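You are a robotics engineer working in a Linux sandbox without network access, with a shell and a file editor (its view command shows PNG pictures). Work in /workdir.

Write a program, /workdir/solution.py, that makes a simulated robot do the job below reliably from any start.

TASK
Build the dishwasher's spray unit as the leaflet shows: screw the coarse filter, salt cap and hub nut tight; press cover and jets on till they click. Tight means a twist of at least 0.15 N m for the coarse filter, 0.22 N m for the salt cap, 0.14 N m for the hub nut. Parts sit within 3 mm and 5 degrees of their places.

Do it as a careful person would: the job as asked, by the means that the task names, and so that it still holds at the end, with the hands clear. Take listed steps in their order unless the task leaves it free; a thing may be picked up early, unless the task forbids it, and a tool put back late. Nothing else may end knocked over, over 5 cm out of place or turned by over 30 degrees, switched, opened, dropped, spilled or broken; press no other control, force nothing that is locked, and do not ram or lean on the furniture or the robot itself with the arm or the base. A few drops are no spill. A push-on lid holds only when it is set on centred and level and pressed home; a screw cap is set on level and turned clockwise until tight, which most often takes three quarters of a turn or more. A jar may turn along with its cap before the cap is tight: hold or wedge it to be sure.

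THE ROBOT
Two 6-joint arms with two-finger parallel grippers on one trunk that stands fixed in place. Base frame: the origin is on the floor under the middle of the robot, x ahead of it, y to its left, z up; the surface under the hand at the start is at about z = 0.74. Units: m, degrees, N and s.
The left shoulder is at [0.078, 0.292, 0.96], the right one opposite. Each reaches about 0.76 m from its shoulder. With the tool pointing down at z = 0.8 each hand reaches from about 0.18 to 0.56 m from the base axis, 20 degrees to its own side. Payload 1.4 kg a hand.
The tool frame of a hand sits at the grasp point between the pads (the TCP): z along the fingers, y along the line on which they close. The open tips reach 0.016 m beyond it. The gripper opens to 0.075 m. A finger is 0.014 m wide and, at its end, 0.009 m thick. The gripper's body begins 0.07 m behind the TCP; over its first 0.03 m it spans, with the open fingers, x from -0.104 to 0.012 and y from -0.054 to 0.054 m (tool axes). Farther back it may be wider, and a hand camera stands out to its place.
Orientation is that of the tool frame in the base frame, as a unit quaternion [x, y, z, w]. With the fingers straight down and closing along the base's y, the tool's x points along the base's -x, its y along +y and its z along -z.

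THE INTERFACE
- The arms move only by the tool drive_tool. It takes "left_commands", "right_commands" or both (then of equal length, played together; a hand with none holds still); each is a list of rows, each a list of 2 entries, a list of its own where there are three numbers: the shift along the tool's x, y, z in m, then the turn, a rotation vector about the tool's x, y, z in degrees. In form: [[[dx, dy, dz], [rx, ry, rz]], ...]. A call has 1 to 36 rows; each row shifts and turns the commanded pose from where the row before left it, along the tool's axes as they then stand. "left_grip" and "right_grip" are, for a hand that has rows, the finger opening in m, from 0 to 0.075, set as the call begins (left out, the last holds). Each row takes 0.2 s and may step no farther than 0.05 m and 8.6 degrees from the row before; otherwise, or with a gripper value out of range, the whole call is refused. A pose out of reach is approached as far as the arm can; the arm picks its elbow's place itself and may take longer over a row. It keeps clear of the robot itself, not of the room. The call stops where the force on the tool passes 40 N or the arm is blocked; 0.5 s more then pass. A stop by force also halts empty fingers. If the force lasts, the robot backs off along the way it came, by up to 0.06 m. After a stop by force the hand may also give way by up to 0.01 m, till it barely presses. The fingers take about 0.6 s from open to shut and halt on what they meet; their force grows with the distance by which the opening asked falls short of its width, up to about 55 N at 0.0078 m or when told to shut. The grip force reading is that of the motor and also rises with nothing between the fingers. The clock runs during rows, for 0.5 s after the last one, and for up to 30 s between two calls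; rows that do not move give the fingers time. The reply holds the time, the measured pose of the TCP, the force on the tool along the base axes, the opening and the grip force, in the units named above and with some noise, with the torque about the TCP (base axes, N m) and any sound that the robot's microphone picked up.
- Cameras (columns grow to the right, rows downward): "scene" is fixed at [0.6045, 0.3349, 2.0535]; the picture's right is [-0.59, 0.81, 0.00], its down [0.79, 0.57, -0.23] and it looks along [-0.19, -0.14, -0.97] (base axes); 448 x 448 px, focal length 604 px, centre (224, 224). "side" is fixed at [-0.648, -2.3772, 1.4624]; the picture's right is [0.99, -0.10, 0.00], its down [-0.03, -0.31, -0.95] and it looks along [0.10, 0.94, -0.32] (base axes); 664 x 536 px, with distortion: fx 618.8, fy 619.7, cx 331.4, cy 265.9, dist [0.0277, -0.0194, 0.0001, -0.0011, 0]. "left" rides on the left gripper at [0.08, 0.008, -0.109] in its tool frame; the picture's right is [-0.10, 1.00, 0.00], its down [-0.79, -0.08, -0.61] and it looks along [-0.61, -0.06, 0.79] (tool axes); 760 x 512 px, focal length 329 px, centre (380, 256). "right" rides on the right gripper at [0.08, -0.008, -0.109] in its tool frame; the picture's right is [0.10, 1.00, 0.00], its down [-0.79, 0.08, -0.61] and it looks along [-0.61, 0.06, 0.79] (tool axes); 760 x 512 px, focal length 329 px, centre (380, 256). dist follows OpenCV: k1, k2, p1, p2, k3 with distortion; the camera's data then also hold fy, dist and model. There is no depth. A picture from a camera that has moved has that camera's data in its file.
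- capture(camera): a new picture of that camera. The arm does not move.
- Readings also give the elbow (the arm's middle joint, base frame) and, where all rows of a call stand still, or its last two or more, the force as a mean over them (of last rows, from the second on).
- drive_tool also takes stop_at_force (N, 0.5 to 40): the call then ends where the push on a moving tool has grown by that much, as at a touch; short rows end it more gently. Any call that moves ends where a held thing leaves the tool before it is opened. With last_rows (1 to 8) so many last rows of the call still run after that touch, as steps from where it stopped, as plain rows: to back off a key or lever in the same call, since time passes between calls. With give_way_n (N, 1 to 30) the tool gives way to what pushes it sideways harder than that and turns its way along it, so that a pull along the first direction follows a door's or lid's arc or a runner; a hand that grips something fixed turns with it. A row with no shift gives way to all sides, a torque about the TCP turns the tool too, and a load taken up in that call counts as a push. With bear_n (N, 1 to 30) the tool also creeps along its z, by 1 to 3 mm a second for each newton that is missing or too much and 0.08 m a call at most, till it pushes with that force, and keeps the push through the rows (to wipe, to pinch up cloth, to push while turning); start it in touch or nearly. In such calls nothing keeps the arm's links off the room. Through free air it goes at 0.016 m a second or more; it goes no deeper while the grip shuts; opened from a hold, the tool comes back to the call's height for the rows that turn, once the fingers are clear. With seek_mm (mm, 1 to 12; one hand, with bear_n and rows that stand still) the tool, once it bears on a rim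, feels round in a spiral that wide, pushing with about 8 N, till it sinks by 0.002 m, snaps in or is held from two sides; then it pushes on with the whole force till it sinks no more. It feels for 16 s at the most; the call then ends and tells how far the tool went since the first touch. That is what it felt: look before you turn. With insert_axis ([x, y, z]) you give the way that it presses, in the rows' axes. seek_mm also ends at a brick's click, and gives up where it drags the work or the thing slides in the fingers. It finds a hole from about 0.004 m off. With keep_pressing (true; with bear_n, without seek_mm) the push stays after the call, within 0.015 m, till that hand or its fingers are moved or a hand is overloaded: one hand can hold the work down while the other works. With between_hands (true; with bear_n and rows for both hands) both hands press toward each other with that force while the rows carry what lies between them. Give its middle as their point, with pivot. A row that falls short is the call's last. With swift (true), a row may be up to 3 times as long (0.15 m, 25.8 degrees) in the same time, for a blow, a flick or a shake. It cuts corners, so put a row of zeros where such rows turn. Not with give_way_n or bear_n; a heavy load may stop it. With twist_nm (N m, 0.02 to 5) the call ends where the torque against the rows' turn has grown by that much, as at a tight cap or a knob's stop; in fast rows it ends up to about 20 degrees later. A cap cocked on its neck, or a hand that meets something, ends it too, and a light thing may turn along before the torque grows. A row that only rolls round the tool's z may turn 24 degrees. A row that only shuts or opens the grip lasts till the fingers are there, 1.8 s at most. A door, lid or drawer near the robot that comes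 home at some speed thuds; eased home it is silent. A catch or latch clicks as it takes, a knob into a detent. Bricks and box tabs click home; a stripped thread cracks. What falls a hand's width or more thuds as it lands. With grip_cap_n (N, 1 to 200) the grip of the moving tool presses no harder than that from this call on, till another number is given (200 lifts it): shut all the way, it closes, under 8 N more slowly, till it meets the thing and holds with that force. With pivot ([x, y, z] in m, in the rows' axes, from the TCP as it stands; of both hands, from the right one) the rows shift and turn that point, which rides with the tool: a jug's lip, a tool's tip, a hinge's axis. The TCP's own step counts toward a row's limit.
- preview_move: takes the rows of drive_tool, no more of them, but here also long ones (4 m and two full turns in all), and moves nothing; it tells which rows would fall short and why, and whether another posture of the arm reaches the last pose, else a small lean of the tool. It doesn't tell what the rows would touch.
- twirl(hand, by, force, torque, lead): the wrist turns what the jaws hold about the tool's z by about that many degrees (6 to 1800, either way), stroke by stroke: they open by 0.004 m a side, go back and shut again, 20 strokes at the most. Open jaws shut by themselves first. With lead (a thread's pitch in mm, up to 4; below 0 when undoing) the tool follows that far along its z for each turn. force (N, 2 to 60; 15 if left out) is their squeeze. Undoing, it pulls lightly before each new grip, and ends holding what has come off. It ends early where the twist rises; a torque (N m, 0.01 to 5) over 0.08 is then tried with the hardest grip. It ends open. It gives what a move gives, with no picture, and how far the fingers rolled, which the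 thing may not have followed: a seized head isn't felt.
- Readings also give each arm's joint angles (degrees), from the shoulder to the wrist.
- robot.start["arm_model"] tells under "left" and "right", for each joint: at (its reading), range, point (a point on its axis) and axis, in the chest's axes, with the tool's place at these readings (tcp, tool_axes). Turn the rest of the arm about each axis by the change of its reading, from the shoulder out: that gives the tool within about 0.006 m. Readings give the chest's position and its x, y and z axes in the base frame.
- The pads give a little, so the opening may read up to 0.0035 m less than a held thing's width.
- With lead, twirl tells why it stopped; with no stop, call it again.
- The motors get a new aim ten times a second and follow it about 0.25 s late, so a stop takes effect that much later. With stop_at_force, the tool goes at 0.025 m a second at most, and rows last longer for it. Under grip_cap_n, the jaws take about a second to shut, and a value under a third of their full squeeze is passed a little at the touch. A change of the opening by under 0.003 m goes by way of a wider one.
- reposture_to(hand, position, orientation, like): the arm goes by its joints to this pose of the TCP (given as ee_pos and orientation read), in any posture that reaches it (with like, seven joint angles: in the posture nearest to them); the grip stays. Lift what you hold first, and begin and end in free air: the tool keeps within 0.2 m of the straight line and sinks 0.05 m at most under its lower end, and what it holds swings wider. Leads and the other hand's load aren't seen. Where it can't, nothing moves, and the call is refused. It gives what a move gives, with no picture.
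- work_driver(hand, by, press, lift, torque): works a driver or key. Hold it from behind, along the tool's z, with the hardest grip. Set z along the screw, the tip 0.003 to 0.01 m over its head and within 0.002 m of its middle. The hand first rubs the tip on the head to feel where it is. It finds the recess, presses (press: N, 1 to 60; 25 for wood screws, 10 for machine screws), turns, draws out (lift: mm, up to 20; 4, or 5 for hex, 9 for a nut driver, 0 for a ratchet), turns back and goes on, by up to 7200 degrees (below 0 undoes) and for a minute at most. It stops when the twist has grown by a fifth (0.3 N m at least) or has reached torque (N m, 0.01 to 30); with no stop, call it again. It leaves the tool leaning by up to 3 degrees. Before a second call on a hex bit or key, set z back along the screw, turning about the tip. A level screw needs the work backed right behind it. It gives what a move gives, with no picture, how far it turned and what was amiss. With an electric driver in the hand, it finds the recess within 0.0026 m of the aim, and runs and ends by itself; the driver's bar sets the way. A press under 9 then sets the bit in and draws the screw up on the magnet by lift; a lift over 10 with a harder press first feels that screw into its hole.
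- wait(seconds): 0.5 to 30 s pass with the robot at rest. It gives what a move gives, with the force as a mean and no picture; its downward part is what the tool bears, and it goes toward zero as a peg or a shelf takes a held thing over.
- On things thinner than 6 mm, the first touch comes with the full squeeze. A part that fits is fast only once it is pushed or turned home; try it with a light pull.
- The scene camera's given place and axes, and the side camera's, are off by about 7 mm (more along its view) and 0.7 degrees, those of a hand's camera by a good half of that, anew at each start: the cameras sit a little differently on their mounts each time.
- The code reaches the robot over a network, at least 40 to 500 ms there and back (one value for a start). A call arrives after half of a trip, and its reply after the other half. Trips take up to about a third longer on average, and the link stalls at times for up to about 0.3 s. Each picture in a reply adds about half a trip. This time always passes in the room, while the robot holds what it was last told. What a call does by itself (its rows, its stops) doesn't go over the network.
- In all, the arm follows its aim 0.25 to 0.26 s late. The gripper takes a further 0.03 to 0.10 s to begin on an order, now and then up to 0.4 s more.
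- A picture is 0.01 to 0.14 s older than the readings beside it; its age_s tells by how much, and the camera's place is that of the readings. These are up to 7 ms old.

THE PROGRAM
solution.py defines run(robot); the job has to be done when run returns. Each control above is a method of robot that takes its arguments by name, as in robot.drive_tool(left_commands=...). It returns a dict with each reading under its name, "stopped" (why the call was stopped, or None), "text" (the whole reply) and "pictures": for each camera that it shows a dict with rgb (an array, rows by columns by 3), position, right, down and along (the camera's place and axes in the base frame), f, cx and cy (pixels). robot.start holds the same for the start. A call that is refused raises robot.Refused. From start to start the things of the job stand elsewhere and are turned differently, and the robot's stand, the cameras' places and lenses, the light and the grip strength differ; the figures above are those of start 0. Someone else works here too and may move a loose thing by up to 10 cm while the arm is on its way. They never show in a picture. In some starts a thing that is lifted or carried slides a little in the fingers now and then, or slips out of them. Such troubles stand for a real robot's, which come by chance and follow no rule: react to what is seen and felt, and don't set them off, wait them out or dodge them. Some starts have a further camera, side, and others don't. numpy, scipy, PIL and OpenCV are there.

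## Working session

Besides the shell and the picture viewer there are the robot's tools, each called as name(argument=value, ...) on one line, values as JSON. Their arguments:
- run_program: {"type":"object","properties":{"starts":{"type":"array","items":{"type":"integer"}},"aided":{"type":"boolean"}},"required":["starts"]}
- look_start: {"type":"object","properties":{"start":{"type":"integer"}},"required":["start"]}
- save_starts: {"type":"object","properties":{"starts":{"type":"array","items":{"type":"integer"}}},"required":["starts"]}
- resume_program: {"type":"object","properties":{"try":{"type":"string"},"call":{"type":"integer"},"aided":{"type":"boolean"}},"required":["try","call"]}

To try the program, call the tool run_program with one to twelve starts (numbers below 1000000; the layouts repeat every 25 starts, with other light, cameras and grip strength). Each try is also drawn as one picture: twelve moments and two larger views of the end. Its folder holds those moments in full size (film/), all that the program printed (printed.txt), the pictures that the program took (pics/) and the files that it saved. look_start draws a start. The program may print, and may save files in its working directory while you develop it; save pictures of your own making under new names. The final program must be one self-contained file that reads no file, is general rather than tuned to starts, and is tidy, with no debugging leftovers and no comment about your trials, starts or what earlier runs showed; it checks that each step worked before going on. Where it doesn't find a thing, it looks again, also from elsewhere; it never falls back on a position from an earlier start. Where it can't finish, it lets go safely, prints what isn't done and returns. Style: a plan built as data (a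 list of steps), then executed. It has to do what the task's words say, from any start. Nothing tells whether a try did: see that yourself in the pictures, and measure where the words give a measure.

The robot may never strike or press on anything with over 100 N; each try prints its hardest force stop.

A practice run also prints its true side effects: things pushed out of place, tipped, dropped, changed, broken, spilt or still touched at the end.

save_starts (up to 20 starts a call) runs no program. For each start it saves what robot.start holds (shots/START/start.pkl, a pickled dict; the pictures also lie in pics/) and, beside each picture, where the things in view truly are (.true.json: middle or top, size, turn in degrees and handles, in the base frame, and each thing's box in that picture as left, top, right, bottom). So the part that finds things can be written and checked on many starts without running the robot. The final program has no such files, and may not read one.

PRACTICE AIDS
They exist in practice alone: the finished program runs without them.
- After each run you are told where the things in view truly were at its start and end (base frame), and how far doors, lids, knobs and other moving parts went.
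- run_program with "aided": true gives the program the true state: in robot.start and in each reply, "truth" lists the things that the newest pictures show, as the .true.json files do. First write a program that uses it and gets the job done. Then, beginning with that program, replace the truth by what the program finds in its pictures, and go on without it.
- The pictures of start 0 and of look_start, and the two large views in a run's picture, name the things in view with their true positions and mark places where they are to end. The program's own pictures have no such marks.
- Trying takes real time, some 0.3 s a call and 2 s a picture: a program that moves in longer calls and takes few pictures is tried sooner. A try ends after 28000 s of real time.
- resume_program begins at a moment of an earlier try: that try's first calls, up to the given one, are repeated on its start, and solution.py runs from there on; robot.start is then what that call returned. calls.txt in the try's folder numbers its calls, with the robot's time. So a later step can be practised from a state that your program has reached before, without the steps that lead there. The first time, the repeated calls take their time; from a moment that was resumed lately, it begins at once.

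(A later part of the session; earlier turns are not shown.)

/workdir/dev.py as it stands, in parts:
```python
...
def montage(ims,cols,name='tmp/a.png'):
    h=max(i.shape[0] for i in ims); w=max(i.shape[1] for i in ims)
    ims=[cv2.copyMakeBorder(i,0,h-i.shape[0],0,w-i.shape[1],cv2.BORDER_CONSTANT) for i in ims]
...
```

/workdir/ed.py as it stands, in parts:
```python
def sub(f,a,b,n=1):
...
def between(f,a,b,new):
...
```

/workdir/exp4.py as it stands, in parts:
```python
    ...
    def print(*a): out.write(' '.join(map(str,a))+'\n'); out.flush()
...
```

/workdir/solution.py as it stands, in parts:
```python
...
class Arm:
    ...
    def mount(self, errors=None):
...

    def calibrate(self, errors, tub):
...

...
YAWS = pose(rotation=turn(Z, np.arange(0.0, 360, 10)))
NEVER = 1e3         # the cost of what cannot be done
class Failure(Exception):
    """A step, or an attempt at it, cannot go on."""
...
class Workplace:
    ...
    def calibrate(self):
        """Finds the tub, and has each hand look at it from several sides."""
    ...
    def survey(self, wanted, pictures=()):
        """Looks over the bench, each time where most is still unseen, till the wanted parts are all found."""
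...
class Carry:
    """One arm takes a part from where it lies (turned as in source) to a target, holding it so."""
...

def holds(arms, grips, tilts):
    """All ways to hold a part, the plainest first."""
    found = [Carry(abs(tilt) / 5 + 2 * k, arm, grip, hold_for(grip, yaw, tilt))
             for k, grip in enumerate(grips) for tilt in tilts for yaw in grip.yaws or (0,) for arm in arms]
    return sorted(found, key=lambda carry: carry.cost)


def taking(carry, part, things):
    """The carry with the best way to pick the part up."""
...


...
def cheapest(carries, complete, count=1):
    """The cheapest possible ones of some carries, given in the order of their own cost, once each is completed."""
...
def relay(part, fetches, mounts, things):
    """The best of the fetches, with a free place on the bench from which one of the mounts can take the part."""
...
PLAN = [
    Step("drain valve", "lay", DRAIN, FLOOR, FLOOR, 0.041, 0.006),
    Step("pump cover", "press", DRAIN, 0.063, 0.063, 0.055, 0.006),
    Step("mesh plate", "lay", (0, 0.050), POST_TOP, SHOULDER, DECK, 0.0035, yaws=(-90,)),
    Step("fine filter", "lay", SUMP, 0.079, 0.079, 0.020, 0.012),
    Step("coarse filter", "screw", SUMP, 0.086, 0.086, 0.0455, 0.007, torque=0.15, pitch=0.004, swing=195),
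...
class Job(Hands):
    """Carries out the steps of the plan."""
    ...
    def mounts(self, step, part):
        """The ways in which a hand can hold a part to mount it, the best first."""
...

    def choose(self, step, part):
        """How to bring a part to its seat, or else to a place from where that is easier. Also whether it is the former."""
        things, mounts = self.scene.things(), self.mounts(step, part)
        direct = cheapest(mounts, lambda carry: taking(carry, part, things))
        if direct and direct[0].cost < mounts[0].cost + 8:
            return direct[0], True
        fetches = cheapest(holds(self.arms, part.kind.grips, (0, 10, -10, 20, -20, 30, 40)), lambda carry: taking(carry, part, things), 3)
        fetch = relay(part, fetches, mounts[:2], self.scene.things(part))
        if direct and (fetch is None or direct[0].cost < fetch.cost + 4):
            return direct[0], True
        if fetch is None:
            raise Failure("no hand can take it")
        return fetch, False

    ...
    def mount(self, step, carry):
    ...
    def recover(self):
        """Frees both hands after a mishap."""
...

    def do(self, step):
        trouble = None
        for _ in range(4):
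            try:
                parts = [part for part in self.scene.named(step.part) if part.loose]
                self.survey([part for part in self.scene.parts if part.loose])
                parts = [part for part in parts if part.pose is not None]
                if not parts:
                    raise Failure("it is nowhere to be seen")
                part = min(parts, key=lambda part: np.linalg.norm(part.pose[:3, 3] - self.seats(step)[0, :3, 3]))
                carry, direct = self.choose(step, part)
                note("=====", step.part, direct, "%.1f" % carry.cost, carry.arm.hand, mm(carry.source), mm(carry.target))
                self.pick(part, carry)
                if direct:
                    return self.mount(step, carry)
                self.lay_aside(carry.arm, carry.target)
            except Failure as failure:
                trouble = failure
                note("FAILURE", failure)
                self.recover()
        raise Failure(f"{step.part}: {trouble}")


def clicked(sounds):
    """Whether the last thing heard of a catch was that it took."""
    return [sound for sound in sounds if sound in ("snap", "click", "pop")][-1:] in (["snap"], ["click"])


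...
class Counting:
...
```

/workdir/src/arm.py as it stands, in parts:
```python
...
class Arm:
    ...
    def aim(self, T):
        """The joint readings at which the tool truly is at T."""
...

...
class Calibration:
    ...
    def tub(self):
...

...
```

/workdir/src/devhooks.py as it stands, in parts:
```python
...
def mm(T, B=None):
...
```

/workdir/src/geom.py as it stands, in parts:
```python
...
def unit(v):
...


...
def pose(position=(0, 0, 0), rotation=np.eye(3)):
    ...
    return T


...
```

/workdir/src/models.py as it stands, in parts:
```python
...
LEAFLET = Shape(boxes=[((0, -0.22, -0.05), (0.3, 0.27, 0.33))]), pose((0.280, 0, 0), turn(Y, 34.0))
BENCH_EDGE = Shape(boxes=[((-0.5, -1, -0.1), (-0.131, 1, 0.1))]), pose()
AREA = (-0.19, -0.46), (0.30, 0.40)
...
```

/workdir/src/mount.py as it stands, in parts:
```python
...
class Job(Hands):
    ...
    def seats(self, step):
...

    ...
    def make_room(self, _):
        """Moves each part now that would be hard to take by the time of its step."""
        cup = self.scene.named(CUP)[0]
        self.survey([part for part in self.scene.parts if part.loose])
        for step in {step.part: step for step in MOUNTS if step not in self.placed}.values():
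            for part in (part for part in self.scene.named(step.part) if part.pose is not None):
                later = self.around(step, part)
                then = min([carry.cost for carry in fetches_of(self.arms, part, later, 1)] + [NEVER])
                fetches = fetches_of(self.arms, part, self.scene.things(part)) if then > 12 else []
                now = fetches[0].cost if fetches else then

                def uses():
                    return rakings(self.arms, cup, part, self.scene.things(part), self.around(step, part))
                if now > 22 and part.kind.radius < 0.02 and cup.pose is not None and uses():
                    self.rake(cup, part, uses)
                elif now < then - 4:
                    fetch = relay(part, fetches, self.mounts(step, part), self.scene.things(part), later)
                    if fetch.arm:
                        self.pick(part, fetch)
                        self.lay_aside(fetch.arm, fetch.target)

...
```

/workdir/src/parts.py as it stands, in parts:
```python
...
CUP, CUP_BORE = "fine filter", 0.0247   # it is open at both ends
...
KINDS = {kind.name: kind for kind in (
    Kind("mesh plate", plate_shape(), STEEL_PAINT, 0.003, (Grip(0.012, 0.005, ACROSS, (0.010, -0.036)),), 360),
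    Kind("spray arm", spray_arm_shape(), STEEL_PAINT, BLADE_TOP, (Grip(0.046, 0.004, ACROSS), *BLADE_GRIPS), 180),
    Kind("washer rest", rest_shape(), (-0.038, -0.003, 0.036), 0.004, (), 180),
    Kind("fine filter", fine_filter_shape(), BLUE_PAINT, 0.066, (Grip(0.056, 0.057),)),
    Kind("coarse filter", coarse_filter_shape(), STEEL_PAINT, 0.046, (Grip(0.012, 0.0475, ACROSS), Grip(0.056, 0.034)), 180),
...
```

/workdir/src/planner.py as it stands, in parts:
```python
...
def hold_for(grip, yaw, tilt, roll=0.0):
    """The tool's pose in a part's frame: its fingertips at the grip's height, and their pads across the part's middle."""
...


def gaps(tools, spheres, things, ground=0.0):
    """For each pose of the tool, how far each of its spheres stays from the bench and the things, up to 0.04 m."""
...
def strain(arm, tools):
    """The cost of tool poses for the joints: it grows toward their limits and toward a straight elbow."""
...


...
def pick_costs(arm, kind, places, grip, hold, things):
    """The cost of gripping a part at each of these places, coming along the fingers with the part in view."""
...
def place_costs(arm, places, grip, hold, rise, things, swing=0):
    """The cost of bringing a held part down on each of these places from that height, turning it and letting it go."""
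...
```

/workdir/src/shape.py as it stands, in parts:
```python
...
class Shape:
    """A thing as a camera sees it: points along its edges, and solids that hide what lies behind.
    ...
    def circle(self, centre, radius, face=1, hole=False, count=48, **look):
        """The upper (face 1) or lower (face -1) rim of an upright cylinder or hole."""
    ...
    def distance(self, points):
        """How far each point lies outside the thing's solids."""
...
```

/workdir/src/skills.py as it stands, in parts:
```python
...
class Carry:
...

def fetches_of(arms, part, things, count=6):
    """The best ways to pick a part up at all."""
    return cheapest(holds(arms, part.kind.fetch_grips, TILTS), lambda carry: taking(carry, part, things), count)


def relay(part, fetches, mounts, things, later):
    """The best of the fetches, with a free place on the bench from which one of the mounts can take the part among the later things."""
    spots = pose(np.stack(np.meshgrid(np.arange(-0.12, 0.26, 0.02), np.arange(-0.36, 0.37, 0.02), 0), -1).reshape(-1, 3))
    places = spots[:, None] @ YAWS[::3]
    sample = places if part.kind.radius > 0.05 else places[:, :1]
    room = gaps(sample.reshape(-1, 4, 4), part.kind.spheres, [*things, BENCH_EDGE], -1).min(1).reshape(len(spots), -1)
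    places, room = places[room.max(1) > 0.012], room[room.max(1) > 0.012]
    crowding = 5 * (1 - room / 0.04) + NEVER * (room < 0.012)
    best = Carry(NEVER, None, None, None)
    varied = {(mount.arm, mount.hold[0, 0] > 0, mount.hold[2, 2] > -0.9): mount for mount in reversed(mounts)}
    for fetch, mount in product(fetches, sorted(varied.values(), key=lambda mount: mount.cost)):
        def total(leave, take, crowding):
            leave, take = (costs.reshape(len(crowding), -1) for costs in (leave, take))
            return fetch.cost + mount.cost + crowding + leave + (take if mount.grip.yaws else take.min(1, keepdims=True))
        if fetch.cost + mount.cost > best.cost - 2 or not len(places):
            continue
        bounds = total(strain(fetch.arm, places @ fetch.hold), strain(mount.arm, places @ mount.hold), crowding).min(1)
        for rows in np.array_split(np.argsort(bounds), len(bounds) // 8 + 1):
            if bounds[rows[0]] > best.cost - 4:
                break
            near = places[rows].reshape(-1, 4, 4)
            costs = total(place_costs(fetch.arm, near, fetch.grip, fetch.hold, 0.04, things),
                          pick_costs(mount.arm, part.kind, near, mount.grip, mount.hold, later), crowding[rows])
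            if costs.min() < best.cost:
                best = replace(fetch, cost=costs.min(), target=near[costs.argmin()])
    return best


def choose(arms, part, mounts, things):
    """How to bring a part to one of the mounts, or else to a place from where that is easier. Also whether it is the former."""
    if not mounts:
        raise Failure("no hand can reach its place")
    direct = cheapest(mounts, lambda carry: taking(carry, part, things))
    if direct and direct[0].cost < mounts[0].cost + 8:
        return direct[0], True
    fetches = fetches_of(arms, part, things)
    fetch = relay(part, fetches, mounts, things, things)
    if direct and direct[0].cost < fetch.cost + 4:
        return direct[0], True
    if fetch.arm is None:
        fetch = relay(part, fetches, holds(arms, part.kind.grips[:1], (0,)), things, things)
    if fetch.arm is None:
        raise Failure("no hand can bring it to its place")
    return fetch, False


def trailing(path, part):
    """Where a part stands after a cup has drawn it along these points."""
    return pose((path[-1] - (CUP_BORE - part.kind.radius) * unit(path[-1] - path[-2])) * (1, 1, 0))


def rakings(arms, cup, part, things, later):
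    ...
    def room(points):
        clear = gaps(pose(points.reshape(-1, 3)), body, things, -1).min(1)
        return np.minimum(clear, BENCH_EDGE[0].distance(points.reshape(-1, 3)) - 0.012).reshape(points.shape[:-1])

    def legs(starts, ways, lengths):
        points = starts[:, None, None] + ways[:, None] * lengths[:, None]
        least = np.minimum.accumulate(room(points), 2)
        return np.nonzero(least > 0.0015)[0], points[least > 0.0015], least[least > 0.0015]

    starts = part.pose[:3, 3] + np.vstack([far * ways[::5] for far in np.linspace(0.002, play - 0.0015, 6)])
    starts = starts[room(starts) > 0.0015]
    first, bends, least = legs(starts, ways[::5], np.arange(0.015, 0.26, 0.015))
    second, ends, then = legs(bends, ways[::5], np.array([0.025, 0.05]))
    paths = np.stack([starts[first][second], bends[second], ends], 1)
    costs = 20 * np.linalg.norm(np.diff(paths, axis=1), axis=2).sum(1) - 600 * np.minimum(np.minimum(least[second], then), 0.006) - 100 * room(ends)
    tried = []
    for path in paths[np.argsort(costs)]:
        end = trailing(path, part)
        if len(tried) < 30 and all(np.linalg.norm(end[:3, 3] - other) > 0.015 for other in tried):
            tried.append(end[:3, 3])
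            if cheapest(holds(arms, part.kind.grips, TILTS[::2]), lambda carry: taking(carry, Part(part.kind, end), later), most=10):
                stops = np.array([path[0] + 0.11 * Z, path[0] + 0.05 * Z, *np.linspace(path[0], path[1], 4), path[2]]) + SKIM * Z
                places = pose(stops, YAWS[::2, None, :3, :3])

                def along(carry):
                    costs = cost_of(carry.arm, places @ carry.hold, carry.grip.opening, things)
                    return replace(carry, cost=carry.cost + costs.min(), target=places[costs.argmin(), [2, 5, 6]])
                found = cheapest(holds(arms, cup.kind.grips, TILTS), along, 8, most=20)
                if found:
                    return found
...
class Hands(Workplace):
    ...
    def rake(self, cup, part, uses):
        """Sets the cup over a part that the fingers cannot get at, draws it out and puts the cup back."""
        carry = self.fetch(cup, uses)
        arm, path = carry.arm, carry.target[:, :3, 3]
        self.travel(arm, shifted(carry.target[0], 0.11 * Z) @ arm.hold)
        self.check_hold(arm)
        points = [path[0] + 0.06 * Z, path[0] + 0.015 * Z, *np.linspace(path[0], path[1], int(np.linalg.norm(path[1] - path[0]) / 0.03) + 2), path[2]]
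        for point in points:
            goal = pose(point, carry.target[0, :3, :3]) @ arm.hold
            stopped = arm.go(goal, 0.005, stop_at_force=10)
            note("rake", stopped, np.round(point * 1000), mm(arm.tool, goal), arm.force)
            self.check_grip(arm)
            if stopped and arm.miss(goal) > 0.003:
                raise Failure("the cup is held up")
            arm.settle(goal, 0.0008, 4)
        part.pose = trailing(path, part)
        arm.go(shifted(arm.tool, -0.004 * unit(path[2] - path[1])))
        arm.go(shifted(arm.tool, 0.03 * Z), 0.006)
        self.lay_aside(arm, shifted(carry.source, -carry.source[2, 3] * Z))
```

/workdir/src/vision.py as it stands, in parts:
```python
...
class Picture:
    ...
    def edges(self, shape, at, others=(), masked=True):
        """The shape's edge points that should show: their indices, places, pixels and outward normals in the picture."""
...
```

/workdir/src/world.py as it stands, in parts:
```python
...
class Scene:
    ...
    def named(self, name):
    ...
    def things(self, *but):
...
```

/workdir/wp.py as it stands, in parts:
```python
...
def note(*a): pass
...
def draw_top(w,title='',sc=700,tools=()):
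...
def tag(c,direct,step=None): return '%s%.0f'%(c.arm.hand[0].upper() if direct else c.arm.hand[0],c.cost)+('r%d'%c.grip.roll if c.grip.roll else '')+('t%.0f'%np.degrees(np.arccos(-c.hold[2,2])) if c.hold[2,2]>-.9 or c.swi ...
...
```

```bash
cd /workdir; cat wp.py wpa.sh ed.py exp11.py nt.sh mont.py; cat dev.py | head -80
```

```text
from an8 import *
def note(*a): pass
import dev; dev.note=note
def job(s):
    r=R(); r.start=pickle.load(open(f'shots/{s}/start.pkl','rb')); tub,parts=layout(s)
    if tub is None: tub=pose((.41,.185,.74),turn(Z,float(TUB19)))
    w=Job(r); w.calibration.place=np.r_[tub[:2,3],heading(tub)]
    for a in w.arms: a.calibrate(a.errors,tub)
    S=w.scene=Scene(inverse(tub))
    for n,T in parts:
        free=[p for p in S.named(n) if p.pose is None]
        if free: free[0].pose=inverse(tub)@T
    return w
TUB19=-0.4
def draw_top(w,title='',sc=700,tools=()):
    tub=w.calibration.tub; im=np.full((int(.55*sc),int(1.1*sc),3),235,np.uint8)
    def px(P): return np.c_[(.55-P[...,1].ravel())*sc,(.65-P[...,0].ravel())*sc]
    cv2.rectangle(im,tuple(np.int32(px(np.array([.168,.43,0]))[0])),tuple(np.int32(px(np.array([0,-.43,0]))[0])),(90,90,90),-1)
    for shape,at in w.scene.things():
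        if shape is TRUNK: continue
        T=tub@at; col=(0,0,0)
        for p in w.scene.parts:
            if p.pose is at: col={'orange jet':(0,120,255),'drain valve':(0,0,255),'salt cap':(0,160,0),'hub nut':(255,0,0),'fine filter':(255,120,0),'white jet':(200,0,200),'pump cover':(200,0,200)}.get(p.kind.name,(80,80,80))
        for lo,hi in shape.boxes:
            P=apply(T,[(lo[0],lo[1],0),(hi[0],lo[1],0),(hi[0],hi[1],0),(lo[0],hi[1],0)]); cv2.polylines(im,[np.int32(px(P))],True,col,1,cv2.LINE_AA)
        for x,y,_,r,lo,hi in shape.tubes: cv2.circle(im,tuple(np.int32(px(apply(T,(x,y,0)))[0])),int(r*sc+.5),col,1 if r>.017 else -1,cv2.LINE_AA)
    return cv2.putText(im,title,(4,18),0,.6,(0,0,200),2)
def tag(c,direct,step=None): return '%s%.0f'%(c.arm.hand[0].upper() if direct else c.arm.hand[0],c.cost)+('r%d'%c.grip.roll if c.grip.roll else '')+('t%.0f'%np.degrees(np.arccos(-c.hold[2,2])) if c.hold[2,2]>-.9 or c.swing and c.hold[2,2]>-.99 else '')+('s%d'%c.swing if 0<c.swing<195 else '')+('P' if c.grip in BLADE_GRIPS else '')+('a' if c.grip.xy==(0.003,0) else '')
def pk(w,part,c): row.append('>'+part.kind.name.split()[0]+':'+tag(c,False)); c.arm.part=part
def la(w,arm,target): arm.part.pose=target; arm.part=None
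def rk(w,cup,part,uses):
    c=w.fetch(cup,uses); c.arm.part=None; row.append('RAKE %s %s '%(np.round(part.pose[:2,3]*1000),np.round(c.target[:,:2,3]*1000).tolist())); part.pose=trailing(c.target[:,:3,3],part)
row=[]
Job.pick=pk; Job.lay_aside=la; Job.rake=rk; Job.survey=lambda *a:None
if __name__=='__main__':
  for s in map(int,sys.argv[1:]):
    w=job(s); row=[]; t=time.process_time()
    for p in w.scene.parts:
        if p.pose is None and p.kind.grips: p.pose=pose((.15,-.33,0))
    for step in PLAN:
        if step.action=='make_room': row.append('['); w.make_room(step); row.append(']')
        if not step.part: continue
        parts=[p for p in w.scene.named(step.part) if p.loose and p.pose is not None]
        part=min(parts,key=lambda part: np.linalg.norm(part.pose[:3,3]-w.seats(step)[0,:3,3]))
        try:
            c=w.fetch(part,lambda:w.mounts(step,part)); row.pop()
            if len(tag(c,True))>2: row.append(step.part.split()[0]+':'+tag(c,True))
        except Failure as f: row.append('FAIL '+step.part+str(np.round(part.pose[:2,3]*1000)))
        part.pose,part.loose,w.placed[step]=w.seats(step)[0],False,part
    print(s,'%.0fs'%(time.process_time()-t),' '.join(row),flush=True)
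(python3 wp.py $(seq 0 12) > tmp/w0.txt 2>&1 &  python3 wp.py $(seq 13 24) > tmp/w1.txt 2>&1; wait); cat tmp/w0.txt tmp/w1.txt
def sub(f,a,b,n=1):
    f=f if '/' in f or f.endswith('.py') else f'src/{f}.py'
    s=open(f).read(); assert a in s,(f,a); open(f,'w').write(s.replace(a,b) if n==0 else s.replace(a,b,n))
def between(f,a,b,new):
    f=f if '/' in f or f.endswith('.py') else f'src/{f}.py'
    s=open(f).read(); i=s.index(a); j=s.index(b,i) if b else len(s); open(f,'w').write(s[:i]+new+s[j:])
def yawcheck(w):
    sp=w.scene.named('spray arm')[0]; arm=[a for a in w.arms if not a.parked][0]
    g=w.facing(arm,np.array([0,0,.11]),.12,range(0,360,15)); w.travel(arm,g); pic=w.picture(arm,w.look(arm))
    at=w.refit(pic,sp.kind.shape,sp.pose,w.scene.things()); note('YAW',mm(at)); sp.pose=pose((0,0,.104),turn(Z,heading(at))); snap('yaw',pic,[(sp.kind.shape,at)],1,(130,30,630,380))
_screw=Job.screw
def screw2(self,arm,step,seat):
    _screw(self,arm,step,seat)
    if self.robot.start["left_ee_pos"][0]*1e4%2<1: return
    tot=0
    for k in range(8):
        h=heading(arm.tool)
        arm.call([[[0,0,0],[0,0,1.5]]]*2+[STILL]*2)
        tot-=wrap(heading(arm.tool)-h)
        note('more %d cmd %.1f'%(3*k+3,tot),arm.reply[arm.hand+'_moment'],arm.force,arm.sounds)
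        if 'crack' in arm.sounds: break
    arm.call([[[0,0,0],[0,0,-3]]]*2)
Job.screw=screw2
def run(robot):
    w,tag=begin(robot,Job)
    try:
        if tag is None: w.survey(w.scene.parts,w.calibrate()); checkpoint(w,0)
        for k,step in enumerate(PLAN):
            if k<7: continue
            w.do(step); checkpoint(w,k+1)
            if k>=9: yawcheck(w)
        print('all done')
    except Failure as f: print('gave up',f)
#!/bin/bash
sed 's/stopped in row \([0-9]*\) ([a-z]* hand): the force on the tool changed by as much as was asked[^]"]*/F\1/g' /workdir/runs/$1/notes.txt | cut -c1-${2:-260}
import sys,glob,cv2,numpy as np
fs=sorted(glob.glob(f'/workdir/runs/{sys.argv[1]}/v*{sys.argv[3] if len(sys.argv)>3 else ""}*.jpg')); c=int(sys.argv[2]) if len(sys.argv)>2 else 2
if len(sys.argv)>4: fs=eval('fs[%s]'%sys.argv[4])
ims=[cv2.putText(cv2.imread(f),f.split('/')[-1][:-4],(4,16),0,.55,(0,255,255),1) for f in fs]
h=max(i.shape[0] for i in ims); w=max(i.shape[1] for i in ims); ims=[cv2.copyMakeBorder(i,0,h-i.shape[0],0,w-i.shape[1],0) for i in ims]
while len(ims)%c: ims.append(ims[0]*0)
cv2.imwrite('/workdir/tmp/a.png',np.vstack([np.hstack(ims[i:i+c]) for i in range(0,len(ims),c)]))
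import os; os.environ['OMP_NUM_THREADS']=os.environ['OPENBLAS_NUM_THREADS']='1'
import pickle,sys,glob,time
for _m in open('/workdir/src/ORDER').read().split(): exec(compile(open(f'/workdir/src/{_m}.py').read(),f'src/{_m}.py','exec'))
np.set_printoptions(precision=2,suppress=True,linewidth=200)
def read(pic): return pose(pic['position'],Rotation.from_matrix(np.array([pic['right'],pic['down'],pic['along']]).T).as_matrix())
def MOUNT(h):
    s=1 if h=='left' else -1
    return pose((.08,s*.00786,-.109),Rotation.from_matrix([[-s*.0974,-.787,-.6092],[.99525,-s*.0772,-s*.0594],[0,-.6121,.7908]]).as_matrix())
def canvas(pic,z=1,gain=1): return cv2.resize(np.clip(pic.rgb[:,:,::-1]*gain,0,255).astype('uint8'),None,fx=z,fy=z,interpolation=cv2.INTER_CUBIC)
def draw(im,pic,shape,at,others=(),col=(0,255,0),z=1,masked=True):
    for u in pic.edges(shape,at,others,masked)[2]: cv2.circle(im,np.int32(((u+.5)*z-.5)*16),12,col,-1,cv2.LINE_AA,4)
def montage(ims,cols,name='tmp/a.png'):
    h=max(i.shape[0] for i in ims); w=max(i.shape[1] for i in ims)
    ims=[cv2.copyMakeBorder(i,0,h-i.shape[0],0,w-i.shape[1],cv2.BORDER_CONSTANT) for i in ims]
    while len(ims)%cols: ims.append(ims[0]*0)
    cv2.imwrite('/workdir/'+name,np.vstack([np.hstack(ims[i:i+cols]) for i in range(0,len(ims),cols)]))
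from truth import things as _things
def layout(s):
    """true poses: tub, list of (name, pose)"""
    T={}
    for k in (s%25,s%25+25):
        for t in _things(k): T[t['name'],tuple(t['centre'])]=t
    T=list(T.values()); T=[t for i,t in enumerate(T) if not any(u['name']==t['name'] and np.linalg.norm(np.subtract(u['centre'],t['centre']))<.005 for u in T[:i])]
    P=lambda t:pose((*t['centre'][:2],t['foot_top_z'][0]),turn(Z,float(t['yaw'])))
    c=[t for t in T if t['name']=='crumb catcher']
    tub=P(c[0])@pose((-.41,.05,0),turn(Z,90.)) if c else None
    return tub,[(t['name'],P(t)) for t in T]
cv2.setNumThreads(1)
_sums={}
def relook(run,call):
    """-> picture, scene, record of a logged look"""
    d=pickle.load(open(f'/workdir/runs/{run}/look_{call:04d}.pkl','rb'))
    if run not in _sums: _sums[run]={int(cv2.imread(f).sum()):f for f in glob.glob(f'/workdir/runs/{run}/pics/*t.png')}
    d['shot']['rgb']=cv2.imread(_sums[run][d['sum']])[:,:,::-1]
    S=Scene(inverse(d['tub']))
    for p,T,l in zip(S.parts,d['poses'],d['loose']): p.pose,p.loose=T,l
    d['tool']=d['camera']@inverse(d['mount'])
    return Picture(d['shot'],d['camera'],d['mount'],d['width']),S,d
def looks(run): return sorted(int(f[-8:-4]) for f in glob.glob(f'/workdir/runs/{run}/look_*.pkl'))
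def mm(T,B=None): return np.round(difference(T,pose() if B is None else B)*([1000]*3+[57.3]*3),1)
```

```bash
cd /workdir; cat > src/main.py <<'EOF'


def run(robot):
    job, open_steps = Job(robot), list(PLAN)
    try:
        job.survey(job.scene.parts, job.calibrate())
        while open_steps:
            job.do(open_steps[0])
            del open_steps[0]
        print("The spray unit is built.")
    except (Failure, robot.Refused) as trouble:
        print(f"Gave up at '{open_steps[0]}': {trouble}.")
        print("Not done:", ", ".join(str(step) for step in open_steps if step.part or step is PLAN[-1]))
    job.withdraw()
EOF
python3 - <<'EOF'
from ed import *
between('mount','    def do(self, step):','def clicked','''    def do(self, step):
        """Carries out a step, and tries again after a mishap."""
        for left in reversed(range(6)):
            try:
                for arm in self.arms if left < 5 else ():
                    self.recover(arm)
                return self.mount(step) if step.part else getattr(self, step.action)(step)
            except Failure as failure:
                note("FAILURE", step, failure)
                if not left and step.action != "make_room":
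                    raise

    def withdraw(self):
        """Sets down whatever the hands still hold and takes them clear of the work."""
        for action, arm in product((self.recover, self.park), self.arms):
            try:
                action(arm)
            except (Failure, self.robot.Refused) as trouble:
                print(f"The {arm.hand} hand could not withdraw: {trouble}.")


''')
between('skills','def choose(','def trailing','''def choose(arms, part, mounts, things):
    """How to bring a part to one of the mounts, or else to a place from where that is easier. Also whether it is the former."""
    if not mounts:
        raise Failure("no hand can reach its place")
    direct = (cheapest(mounts, lambda carry: taking(carry, part, things)) or [NO_CARRY])[0]
    if direct.cost < mounts[0].cost + 8:
        return direct, True
    fetches = fetches_of(arms, part, things)
    fetch = relay(part, fetches, mounts, things, things)
    if fetches and fetches[0].cost > 3 and min(direct.cost, fetch.cost) > mounts[0].cost + fetches[0].cost + 14:
        nearer = relay(part, fetches, holds(arms, part.kind.grips[:1], (0,)), things, things)
        fetch = nearer if nearer.cost + 10 < fetch.cost else fetch
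    if min(direct.cost, fetch.cost) >= NEVER:
        raise Failure("no hand can bring it to its place")
    return (direct, True) if direct.cost < fetch.cost + 4 else (fetch, False)


''')
sub('skills','''def holds(''','''NO_CARRY = Carry(NEVER, None, None, None)


def holds(''')
sub('skills','best = Carry(NEVER, None, None, None)','best = NO_CARRY')
EOF
cat > mk.sh <<'EOF'
#!/bin/bash
# mk.sh [tail.py] : development build
cd /workdir; (for m in $(cat src/ORDER) devhooks; do cat src/$m.py; done; cat src/main.py; echo; echo "_run = run
def run(robot): _run(Counting(robot, robot.start))"; for f in "$@"; do cat $f; done) > solution.py; python3 -m py_compile solution.py
EOF
./mk.sh; (python3 wp.py 3 22 > tmp/w0.txt 2>&1 & python3 wp.py 16 0 > tmp/w1.txt 2>&1; wait); cat tmp/w0.txt tmp/w1.txt
```

```text
3 33s pump:R14 [ ] >fine:r11t43 fine:L24t34 >coarse:l17r-7 salt:R7t10 bearing:R23t34 >spray:l16t34P >hub:l10 >orange:l13
22 28s >pump:r12 FAIL mesh plate[ 29. 279.] [ ] >coarse:r11a coarse:R6t10 salt:R5t10 >spray:r23t28P
16 34s >drain:r18t39 >pump:r23r7t39 >pump:r7 >pump:r7 >pump:r7 FAIL pump cover[  80. -360.] [ >salt:l12 ] >fine:r8 FAIL fine filter[  80. -340.] coarse:L6t10 salt:L5t10 >bearing:r12 >spray:l15t34P >hub:r8
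0 25s mesh:L10 [ ] >coarse:l9t28 >salt:r10 salt:L4s150 FAIL orange jet[-93.  42.] orange:R10
```

```bash
cd /workdir; cat > an28.py <<'EOF'
from wp import *
ims=[]
for s in (3,16,22,0):
    w=job(s); im=draw_top(w,str(s)); tub=w.calibration.tub; sc=700
    # reach maps at tilt 0 for a small part on the bench
    g=KINDS['pump cover'].grips[0]
    spots=pose(np.stack(np.meshgrid(np.arange(-0.12, 0.26, 0.02), np.arange(-0.36, 0.37, 0.02), 0), -1).reshape(-1, 3))
    for arm,col,off in zip(w.arms,((0,160,0),(0,0,255)),(-2,2)):
        for t,r in ((0,2),(34,1)):
            c=strain(arm,(spots[:,None]@YAWS[::3])@hold_for(g,0,t)).min(1)
            for p in (tub@spots[c<2])[:,:3,3]: cv2.circle(im,(int((.55-p[1])*sc)+off,int((.65-p[0])*sc)),r,col,-1)
    ims.append(im); print(s,mm(tub))
    for step in MOUNTS[:5]:
        p=w.scene.named(step.part)[0]
        print(' ',step.part,[tag(c,True) for c in w.mounts(step,p)])
montage(ims,2)
EOF
python3 an28.py
```

```text
3 [460.  85. 740.   0.   0.   0.]
  drain valve ['L3', 'L4', 'L4', 'L8', 'R12', 'R22t34', 'L22t34', 'L35t43', 'R35t43']
  pump cover ['L2', 'L3', 'L3', 'L8', 'R12', 'L21t34', 'R22t34', 'L34t43', 'R34t43']
  mesh plate ['L1', 'L3', 'L3', 'L5', 'L8', 'L21t34', 'R22t34', 'L34t43']
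  fine filter ['L2', 'L3', 'L4', 'L8', 'L21t34', 'L34t43', 'R34t43']
  coarse filter ['L0', 'L0', 'L2t10', 'L2t10']
16 [460. 135. 740.   0.   0.   0.]
  drain valve ['L3', 'L4', 'L4', 'L8', 'L22t34', 'R22t34', 'L35t43', 'R35t43']
  pump cover ['L2', 'L3', 'L3', 'L8', 'L21t34', 'R23t34', 'L34t43', 'R34t43']
  mesh plate ['L1', 'L2', 'L3', 'L5', 'L8', 'L8', 'L21t34', 'L34t43']
  fine filter ['L2', 'L3', 'L4', 'L8', 'L21t34', 'L34t43']
  coarse filter ['L0', 'L0', 'L2t10', 'L2t10']
22 [ 420.3 -159.4  740.     0.     0.   -45. ]
  drain valve ['R3', 'R4', 'R5', 'R8', 'L9', 'L22t34', 'R22t34', 'L34t43', 'R35t43']
  pump cover ['R2', 'R3', 'R3', 'R8', 'L9', 'L21t34', 'R22t34', 'L34t43', 'R34t43']
  mesh plate ['R0', 'R2', 'R7', 'R22t34']
  fine filter ['R3', 'R3', 'R4', 'R8', 'R21t34', 'L22t34', 'R34t43', 'L34t43']
  coarse filter ['R3t10', 'R3t10']
0 [360. 185. 740.   0.   0.   0.]
  drain valve ['L3', 'L4', 'L4', 'L9', 'L22t34', 'R22t34', 'L35t43', 'R36t43']
  pump cover ['L2', 'L3', 'L3', 'L8', 'L22t34', 'R23t34', 'L35t43', 'R36t43']
  mesh plate ['L0', 'L2', 'L3', 'L5', 'L8', 'L8', 'L21t34', 'R23t34', 'L34t43']
  fine filter ['L2', 'L3', 'L4', 'L8', 'L22t34', 'L34t43']
  coarse filter ['L0', 'L0', 'L2t10', 'L2t10']
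```

View /workdir/tmp/a.png

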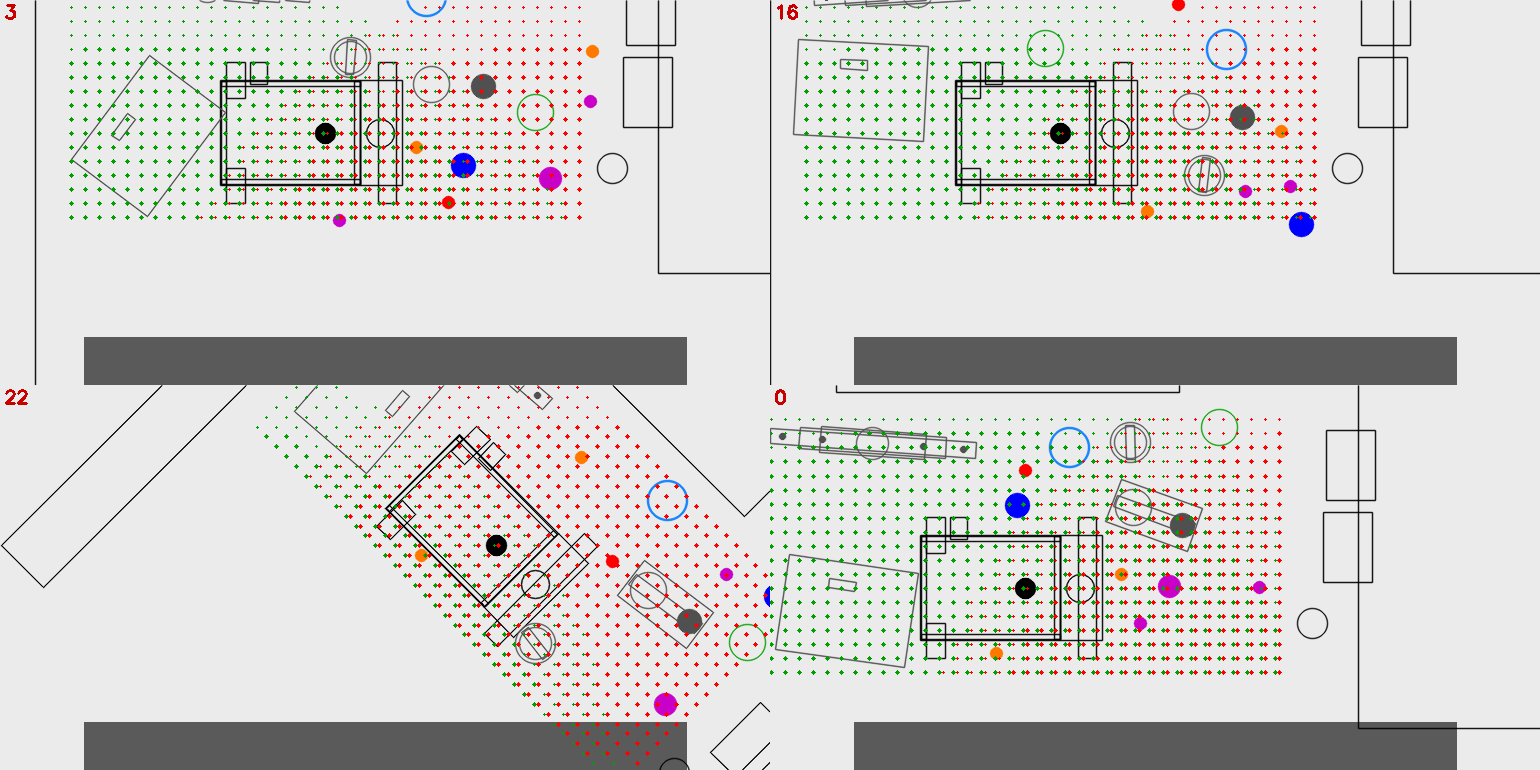

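```bash
cd /workdir; python3 - <<'EOF'
from ed import *
between('skills','def fetches_of(','def relay(','''def ease_of(arms, part, things):
    """The cost of the best way to pick a part up at all."""
    return (cheapest(holds(arms, part.kind.fetch_grips, TILTS), lambda carry: taking(carry, part, things)) or [NO_CARRY])[0].cost


def fetches_of(arms, part, things):
    """The best ways to pick a part up with each hand at each tilt, since a tilted hand reaches farther."""
    groups = [holds([arm], part.kind.fetch_grips, (tilt,)) for arm in arms for tilt in TILTS]
    found = [cheapest(group, lambda carry: taking(carry, part, things), 3 if part.kind.period else 1, 60) for group in groups]
    return sorted(sum(found, []), key=lambda carry: carry.cost)


''')
between('skills','    varied = {','def choose(','''    varied = {(mount.arm, mount.hold[0, 0] > 0, mount.hold[2, 2] > -0.9): mount for mount in reversed(mounts)}
    mounts = [(mount, strain(mount.arm, places @ mount.hold)) for mount in sorted(varied.values(), key=lambda mount: mount.cost)]
    for fetch, (mount, strains) in product(fetches if len(places) else (), mounts):
        def total(leave, take, crowding):
            leave, take = (costs.reshape(len(crowding), -1) for costs in (leave, take))
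            return fetch.cost + mount.cost + crowding + leave + (take if mount.grip.yaws else take.min(1, keepdims=True))
        if fetch.cost + mount.cost > best.cost - 2:
            continue
        bounds = total(strain(fetch.arm, places @ fetch.hold), strains, crowding).min(1)
        for rows in np.array_split(np.argsort(bounds), len(bounds) // 8 + 1):
            if bounds[rows[0]] > best.cost - 4:
                break
            near = places[rows].reshape(-1, 4, 4)
            costs = total(place_costs(fetch.arm, near, fetch.grip, fetch.hold, 0.04, things),
                          pick_costs(mount.arm, part.kind, near, mount.grip, mount.hold, later), crowding[rows])
            if costs.min() < best.cost:
                best = replace(fetch, cost=costs.min(), target=near[costs.argmin()])
    return best


''')
sub('skills','''    mounts = [(mount, strain(mount.arm, places @ mount.hold)) for mount in sorted(varied.values(), key=lambda mount: mount.cost)]
    for fetch, (mount, strains) in product(fetches if len(places) else (), mounts):''','''    mounts = [(mount, strain(mount.arm, places @ mount.hold)) for mount in sorted(varied.values(), key=lambda mount: mount.cost) if len(places)]
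    for fetch, (mount, strains) in product(fetches, mounts):''')
sub('skills','if fetch.cost + mount.cost > best.cost - 2:','if fetch.cost + mount.cost > best.cost - 2:')
sub('mount','''                then = min([carry.cost for carry in fetches_of(self.arms, part, later, 1)] + [NEVER])
                fetches = fetches_of(self.arms, part, self.scene.things(part)) if then > 12 else []
                now = fetches[0].cost if fetches else then
''','''                then = ease_of(self.arms, part, later)
                now = ease_of(self.arms, part, self.scene.things(part)) if then > 12 else then
''')
sub('mount','''                    fetch = relay(part, fetches, self.mounts''','''                    fetch = relay(part, fetches_of(self.arms, part, self.scene.things(part)), self.mounts''')
sub('mount','self.mounts(step, part), self.scene.things(part), later)','self.mounts(step, part), self.scene.things(part), later)')
EOF
(python3 wp.py 3 22 > tmp/w0.txt 2>&1 & python3 wp.py 16 4 > tmp/w1.txt 2>&1; wait); cat tmp/w0.txt tmp/w1.txt
```

```text
3 35s pump:R14 [ ] >fine:r11t43 >fine:l12t34 >coarse:l17r-7 salt:R7t10 >bearing:l16t43 >spray:l16t34P >hub:l10 >orange:l13
22 26s >pump:r12 FAIL mesh plate[ 29. 279.] [ ] >coarse:r11a coarse:R6t10 salt:R5t10 >spray:r23t28P
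16 33s >drain:r18t39 >pump:r23r7t39 >pump:r7 >pump:r7 >pump:r7 FAIL pump cover[  80. -360.] [ >salt:l12 ] >fine:l14t43 coarse:L6t10 salt:L5t10 >bearing:r12 >spray:l15t34P >hub:r8
4 43s >mesh:l14 mesh:L10 [ >fine:r8 >fine:l3 RAKE [-97.  55.] [[-112.0, 55.0], [-112.0, 190.0], [-69.0, 215.0]]  >fine:l4 RAKE [-106.  -15.] [[-112.0, -4.0], [-112.0, 146.0], [-87.0, 189.0]]  ] coarse:L6t10 salt:R5t10 >white:l11 >white:r11
```

```bash
cd /workdir; python3 - <<'EOF'
from ed import *
sub('skills','if fetches and fetches[0].cost > 3 and min(direct.cost, fetch.cost) > mounts[0].cost + fetches[0].cost + 14:','if fetches and fetches[0].cost > 6 and min(direct.cost, fetch.cost) > mounts[0].cost + fetches[0].cost + 14:')
EOF
cat > an29.py <<'EOF'
from wp import *
w=job(22); step=MOUNTS[2]; part=w.scene.named(step.part)[0]
for st in MOUNTS[:2]:
    p=w.scene.named(st.part)[0]; p.pose,p.loose,w.placed[st]=w.seats(st)[0],False,p
things=w.scene.things(part)
f=fetches_of(w.arms,part,things); print([tag(c,False) for c in f])
m=w.mounts(step,part); print([(tag(c,True),mm(c.hold)) for c in m])
for c in m: print(mm(part.pose),strain(c.arm,(part.pose@c.hold)[None]), c.arm.aim(part.pose@c.hold))
spots = pose(np.stack(np.meshgrid(np.arange(-0.12, 0.26, 0.01), np.arange(-0.36, 0.37, 0.01), 0), -1).reshape(-1, 3))
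places=(spots[:,None]@YAWS[::1]).reshape(-1,4,4)
room=gaps(places,part.kind.spheres,[*things,BENCH_EDGE],-1).min(1)
for lim in (.012,.004):
  P=places[room>lim]; print(lim,len(P))
  L=np.min([strain(c.arm,P@c.hold) for c in f],0)
  for c in m:
    s=strain(c.arm,P@c.hold); ok=(s<NEVER)&(L<NEVER); print(tag(c,True),(s<NEVER).sum(),ok.sum(), mm(P[ok][np.argmin((s+L)[ok])]) if ok.any() else '',(s+L).min())
EOF
(python3 wp.py 16 > tmp/w0.txt 2>&1 & python3 an29.py > tmp/w1.txt 2>&1; wait); cat tmp/w0.txt tmp/w1.txt
```

```text
16 27s >drain:r18t39 >pump:r23r7t39 pump:R25t34 [ >salt:l12 ] >fine:l14t43 coarse:L6t10 salt:L5t10 >bearing:r12 >spray:l15t34P >hub:r8bash:  7099 Killed                     python3 an29.py > tmp/w1.txt 2>&1
```

```bash
cd /workdir; sed -i 's/^room=gaps(places,part.kind.spheres,\[\*things,BENCH_EDGE\],-1).min(1)/room=np.concatenate([gaps(q,part.kind.spheres,[*things,BENCH_EDGE],-1).min(1) for q in np.array_split(places,40)])/' an29.py; python3 an29.py
```

```text
['l13t43', 'l13t39']
[('R0', array([ 10., -36.,  21., 180.,  -0.,   0.])), ('R2', array([  11.9,  -36. ,   22. , -179.3,    0. ,   15.7])), ('R7', array([  13.8,  -36. ,   22.4, -177.3,    0. ,   31.3])), ('R22t34', array([  16.2,  -36. ,   22.2, -172.1,    0. ,   52.6]))]
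[ 29.2 278.7   0.    0.    0.    4. ] [1000.] [  30.56   79.2    13.52   72.88   89.51 -108.45]
[ 29.2 278.7   0.    0.    0.    4. ] [1000.] [  27.82   78.77   13.52   77.04   80.17 -111.52]
[ 29.2 278.7   0.    0.    0.    4. ] [1000.] [  25.15   78.95   13.52   81.69   71.24 -115.27]
[ 29.2 278.7   0.    0.    0.    4. ] [1000.] [  21.68   80.18   13.52   89.49   59.67 -122.05]
0.012 838
R0 0 0  1000.0994316376273
R2 0 0  1000.0994316376273
R7 0 0  1000.0994316376273
R22t34 27 0  1000.0994316376273
0.004 2059
R0 68 4 [ -40. -270.    0.    0.    0.  -84.] 2.369716919123392
R2 58 4 [ -30. -270.    0.    0.    0.  -78.] 2.9141845831534248
R7 31 2 [ -10. -260.    0.    0.    0.  -66.] 3.0003930220720534
R22t34 159 4 [-10. 240.   0.   0.   0. -54.] 1.71854501978097
```

```bash
cd /workdir; python3 - <<'EOF'
from ed import *
between('skills','    spots = pose(np.stack(np.meshgrid(np.arange(-0.12','    best = NO_CARRY','''    nearest = BENCH_EDGE + min(part.kind.radius, 0.03) + 0.012
    spots = pose(np.stack(np.meshgrid(np.arange(nearest, 0.26, 0.02), np.arange(-0.36, 0.37, 0.02), 0), -1).reshape(-1, 3))
    places = spots[:, None] @ YAWS[::3]
    room = np.array([gaps(turns, part.kind.spheres, things, -1).min(1) for turns in np.swapaxes(places, 0, 1)[:None if part.kind.radius > 0.05 else 1]]).T
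    places, room = places[room.max(1) > 0.007], room[room.max(1) > 0.007]
    crowding = 5 * (1 - room / 0.04) + 1500 * np.maximum(0.012 - room, 0) + NEVER * (room < 0.007)
''')
sub('skills','BENCH_EDGE[0].distance(points.reshape(-1, 3)) - 0.012','points.reshape(-1, 3)[:, 0] - BENCH_EDGE - 0.012')
sub('models','BENCH_EDGE = Shape(boxes=[((-0.5, -1, -0.1), (-0.131, 1, 0.1))]), pose()','BENCH_EDGE = -0.131   # along x')
EOF
cat > an30.py <<'EOF'
from wp import *
w=job(0)
for st in MOUNTS[:3]:
    p=w.scene.named(st.part)[0]; p.pose,p.loose,w.placed[st]=w.seats(st)[0],False,p
part=[p for p in w.scene.named('orange jet') if p.pose[0,3]<-.08][0]; print(mm(part.pose))
print([tag(c,False) for c in fetches_of(w.arms,part,w.scene.things(part))])
cup=w.scene.named(CUP)[0]; things=w.scene.things(part)
play = CUP_BORE - part.kind.radius
rim = np.c_[cup.kind.shape.edges[::3, :3] + SKIM * Z, np.zeros(len(cup.kind.shape.edges[::3]))]
body = np.vstack([rim, (0, 0, 0.004, part.kind.radius)])
for y in np.arange(.24,-.2,-.02):
    print('%4.0f'%(y*1000),np.round(gaps(pose(np.array([(x,y,0) for x in np.arange(-.125,-.07,.005)])),body,things,-1).min(1)*1000).astype(int))
EOF
(python3 wp.py 22 > tmp/w0.txt 2>&1 & python3 an30.py > tmp/w1.txt 2>&1; wait); cat tmp/w0.txt tmp/w1.txt
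```

```text
22 28s >pump:r12 FAIL mesh plate[ 29. 279.] [ ] >coarse:r11a coarse:R6t10 salt:R5t10 >spray:r24t28P
[-93.  42.   0.   0.   0.   7.]
[]
 240 [39 40 40 40 40 40 40 40 40 40 40]
 220 [39 40 40 40 40 40 40 40 40 40 40]
 200 [36 34 33 32 31 28 27 25 24 23 23]
 180 [18 16 14 12 12 12 10  8  5  4  3]
 160 [ 4  4  2  2  2  1 -1 -2 -3 -3 -3]
 140 [ 2  2  2  1 -4 -9 -9 -9 -9 -9 -9]
 120 [  2   2   2   1  -4  -9 -11 -11 -11 -11 -11]
 100 [ 2  2  2  2  2 -2 -3 -2 -3 -3 -3]
  80 [14 11 11  8  3 -2 -3 -2 -3 -3 -3]
  60 [23 18 13  8  3 -2 -3 -2 -3 -3 -3]
  40 [23 18 13  8  3 -2 -3 -2 -3 -3 -4]
  20 [23 18 13  8  3 -2 -3 -2 -3 -3 -3]
   0 [23 18 13  8  3 -2 -3 -2 -3 -3 -3]
 -20 [23 18 13  8  3 -2 -3 -2 -3 -3 -4]
 -40 [ 15  13  12   8   3  -2  -3  -6  -9  -9 -14]
 -60 [  2   2   2   2   2  -3  -8 -13 -14 -14 -14]
 -80 [  2   2   2   1  -4  -9 -11 -13 -14 -14 -14]
-100 [  2   2   2   1  -4  -9 -10 -12 -14 -14 -14]
-120 [  3   3   2   2   2   1  -4  -4  -9 -11 -12]
-140 [17 15 14 11 11 11  8  5  4  2  0]
-160 [36 33 28 23 18 13  8  3 -1 -4 -4]
-180 [39 35 30 25 20 16 11  7  3 -2 -4]
```

```bash
cd /workdir; python3 - <<'EOF'
from ed import *
between('skills','    starts = part.pose[:3, 3] + np.vstack([far','    tried = []','''    fars = np.linspace(0.002, play - 0.0015, 6)
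    drops, starts = (part.pose[:3, 3] + np.vstack([far * ways[::5] for far in np.r_[fars, fars[-1] + more]]) for more in (np.zeros(3), np.array([0.004, 0.008, 0.012])))
    drops, starts = (points[np.minimum(room(drops), room(starts)) > 0.0015] for points in (drops, starts))
    first, bends, least = legs(starts, ways[::5], np.arange(0.015, 0.26, 0.015))
    second, ends, then = legs(bends, ways[::5], np.array([0.025, 0.05]))
    paths = np.stack([drops[first][second], starts[first][second], bends[second], ends], 1)
    costs = 20 * np.linalg.norm(np.diff(paths, axis=1), axis=2).sum(1) - 600 * np.minimum(np.minimum(least[second], then), 0.006) - 100 * room(ends)
''')
sub('skills','stops = np.array([path[0] + 0.11 * Z, path[0] + 0.05 * Z, *np.linspace(path[0], path[1], 4), path[2]]) + SKIM * Z','stops = np.array([*path, path[0] + 0.11 * Z, path[0] + 0.05 * Z, *np.linspace(path[1], path[2], 4)[1:3]]) + SKIM * Z')
sub('skills','places[costs.argmin(), [2, 5, 6]]','places[costs.argmin(), :4]')
sub('skills','points = [path[0] + 0.06 * Z, path[0] + 0.015 * Z, *np.linspace(path[0], path[1], int(np.linalg.norm(path[1] - path[0]) / 0.03) + 2), path[2]]','points = [path[0] + 0.06 * Z, path[0] + 0.015 * Z, path[0], *np.linspace(path[1], path[2], int(np.linalg.norm(path[2] - path[1]) / 0.03) + 2), path[3]]')
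sub('skills','-0.004 * unit(path[2] - path[1])','-0.004 * unit(path[3] - path[2])')
EOF
cat > an29.py <<'EOF'
from wp import *
w=job(22); step=MOUNTS[2]; part=w.scene.named(step.part)[0]
for st in MOUNTS[:2]:
    p=w.scene.named(st.part)[0]; p.pose,p.loose,w.placed[st]=w.seats(st)[0],False,p
things=w.scene.things(part)
f=fetches_of(w.arms,part,things); print([(tag(c,False),mm(c.hold)) for c in f])
m=holds(w.arms, part.kind.grips[:1], (0,))+holds(w.arms, part.kind.grips[:1], (14,))+holds(w.arms, part.kind.grips[:1], (21,))
spots = pose(np.stack(np.meshgrid(np.arange(-0.089, 0.26, 0.02), np.arange(-0.36, 0.37, 0.02), 0), -1).reshape(-1, 3))
places=(spots[:,None]@YAWS[::2]).reshape(-1,4,4)
room=np.concatenate([gaps(q,part.kind.spheres,things,-1).min(1) for q in np.array_split(places,10)])
for lim in (.007,):
  P=places[room>lim]; print(lim,len(P))
  L=np.min([place_costs(c.arm,P,c.grip,c.hold,.04,things) for c in f],0); print((L<NEVER).sum(), np.round(P[L<NEVER][:,:2,3]*1000)[::8].tolist())
  for c in m+w.mounts(step,part):
    s=pick_costs(c.arm,part.kind,P,c.grip,c.hold,things); ok=(s<NEVER)&(L<NEVER); print(tag(c,True),(s<NEVER).sum(),ok.sum(), mm(P[ok][np.argmin((s+L)[ok])]) if ok.any() else '',(s+L).min())
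EOF
(python3 wp.py 0 > tmp/w0.txt 2>&1 & python3 an29.py > tmp/w1.txt 2>&1; wait); cat tmp/w0.txt tmp/w1.txt
```

```text
0 28s mesh:L10 [ >fine:l8 RAKE [-93.  42.] [[-106.0, 50.0], [-117.0, 56.0], [-117.0, 191.0], [-73.0, 216.0]]  ] >coarse:l9t28 >salt:r10 salt:L4s150 orange:R10
[('l13t43', array([  2.5, -36. ,  21.5,   0. , 137. ,   0. ])), ('l13t39', array([  3.1, -36. ,  21.8,   0. , 141. ,   0. ]))]
0.007 546
138 [[-89.0, 240.0], [-89.0, 260.0], [-69.0, 260.0], [-29.0, 260.0], [-9.0, 260.0], [31.0, 260.0], [-89.0, 280.0], [-69.0, 280.0], [-49.0, 280.0], [-29.0, 280.0], [-9.0, 280.0], [11.0, 280.0], [31.0, 280.0], [-69.0, 300.0], [-29.0, 300.0], [-9.0, 300.0], [31.0, 300.0], [11.0, 320.0]]
L0 11 0  1000.1616893598128
R0 0 0  1000.1616893598128
L0 7 2 [-89. 280.   0.   0.   0. -48.] 1.793835852069948
R0 1 0  1000.1616893598128
L3 30 25 [-89. 240.   0.   0.   0.   0.] 0.6743999834516723
R3 0 0  1000.1616893598128
L3 38 1 [-89. 280.   0.   0.   0. -48.] 5.562978285052137
R3 0 0  1000.1616893598128
L4 62 59 [-89. 260.   0.   0.   0.  12.] 0.44832061946586604
R4 0 0  1000.1616893598128
L4 61 0  1000.1616893598128
R4 0 0  1000.1616893598128
R0 1 0  1000.1616893598128
R2 0 0  1000.1616893598128
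R7 0 0  1000.1616893598128
R22t34 4 0  1000.1616893598128
```

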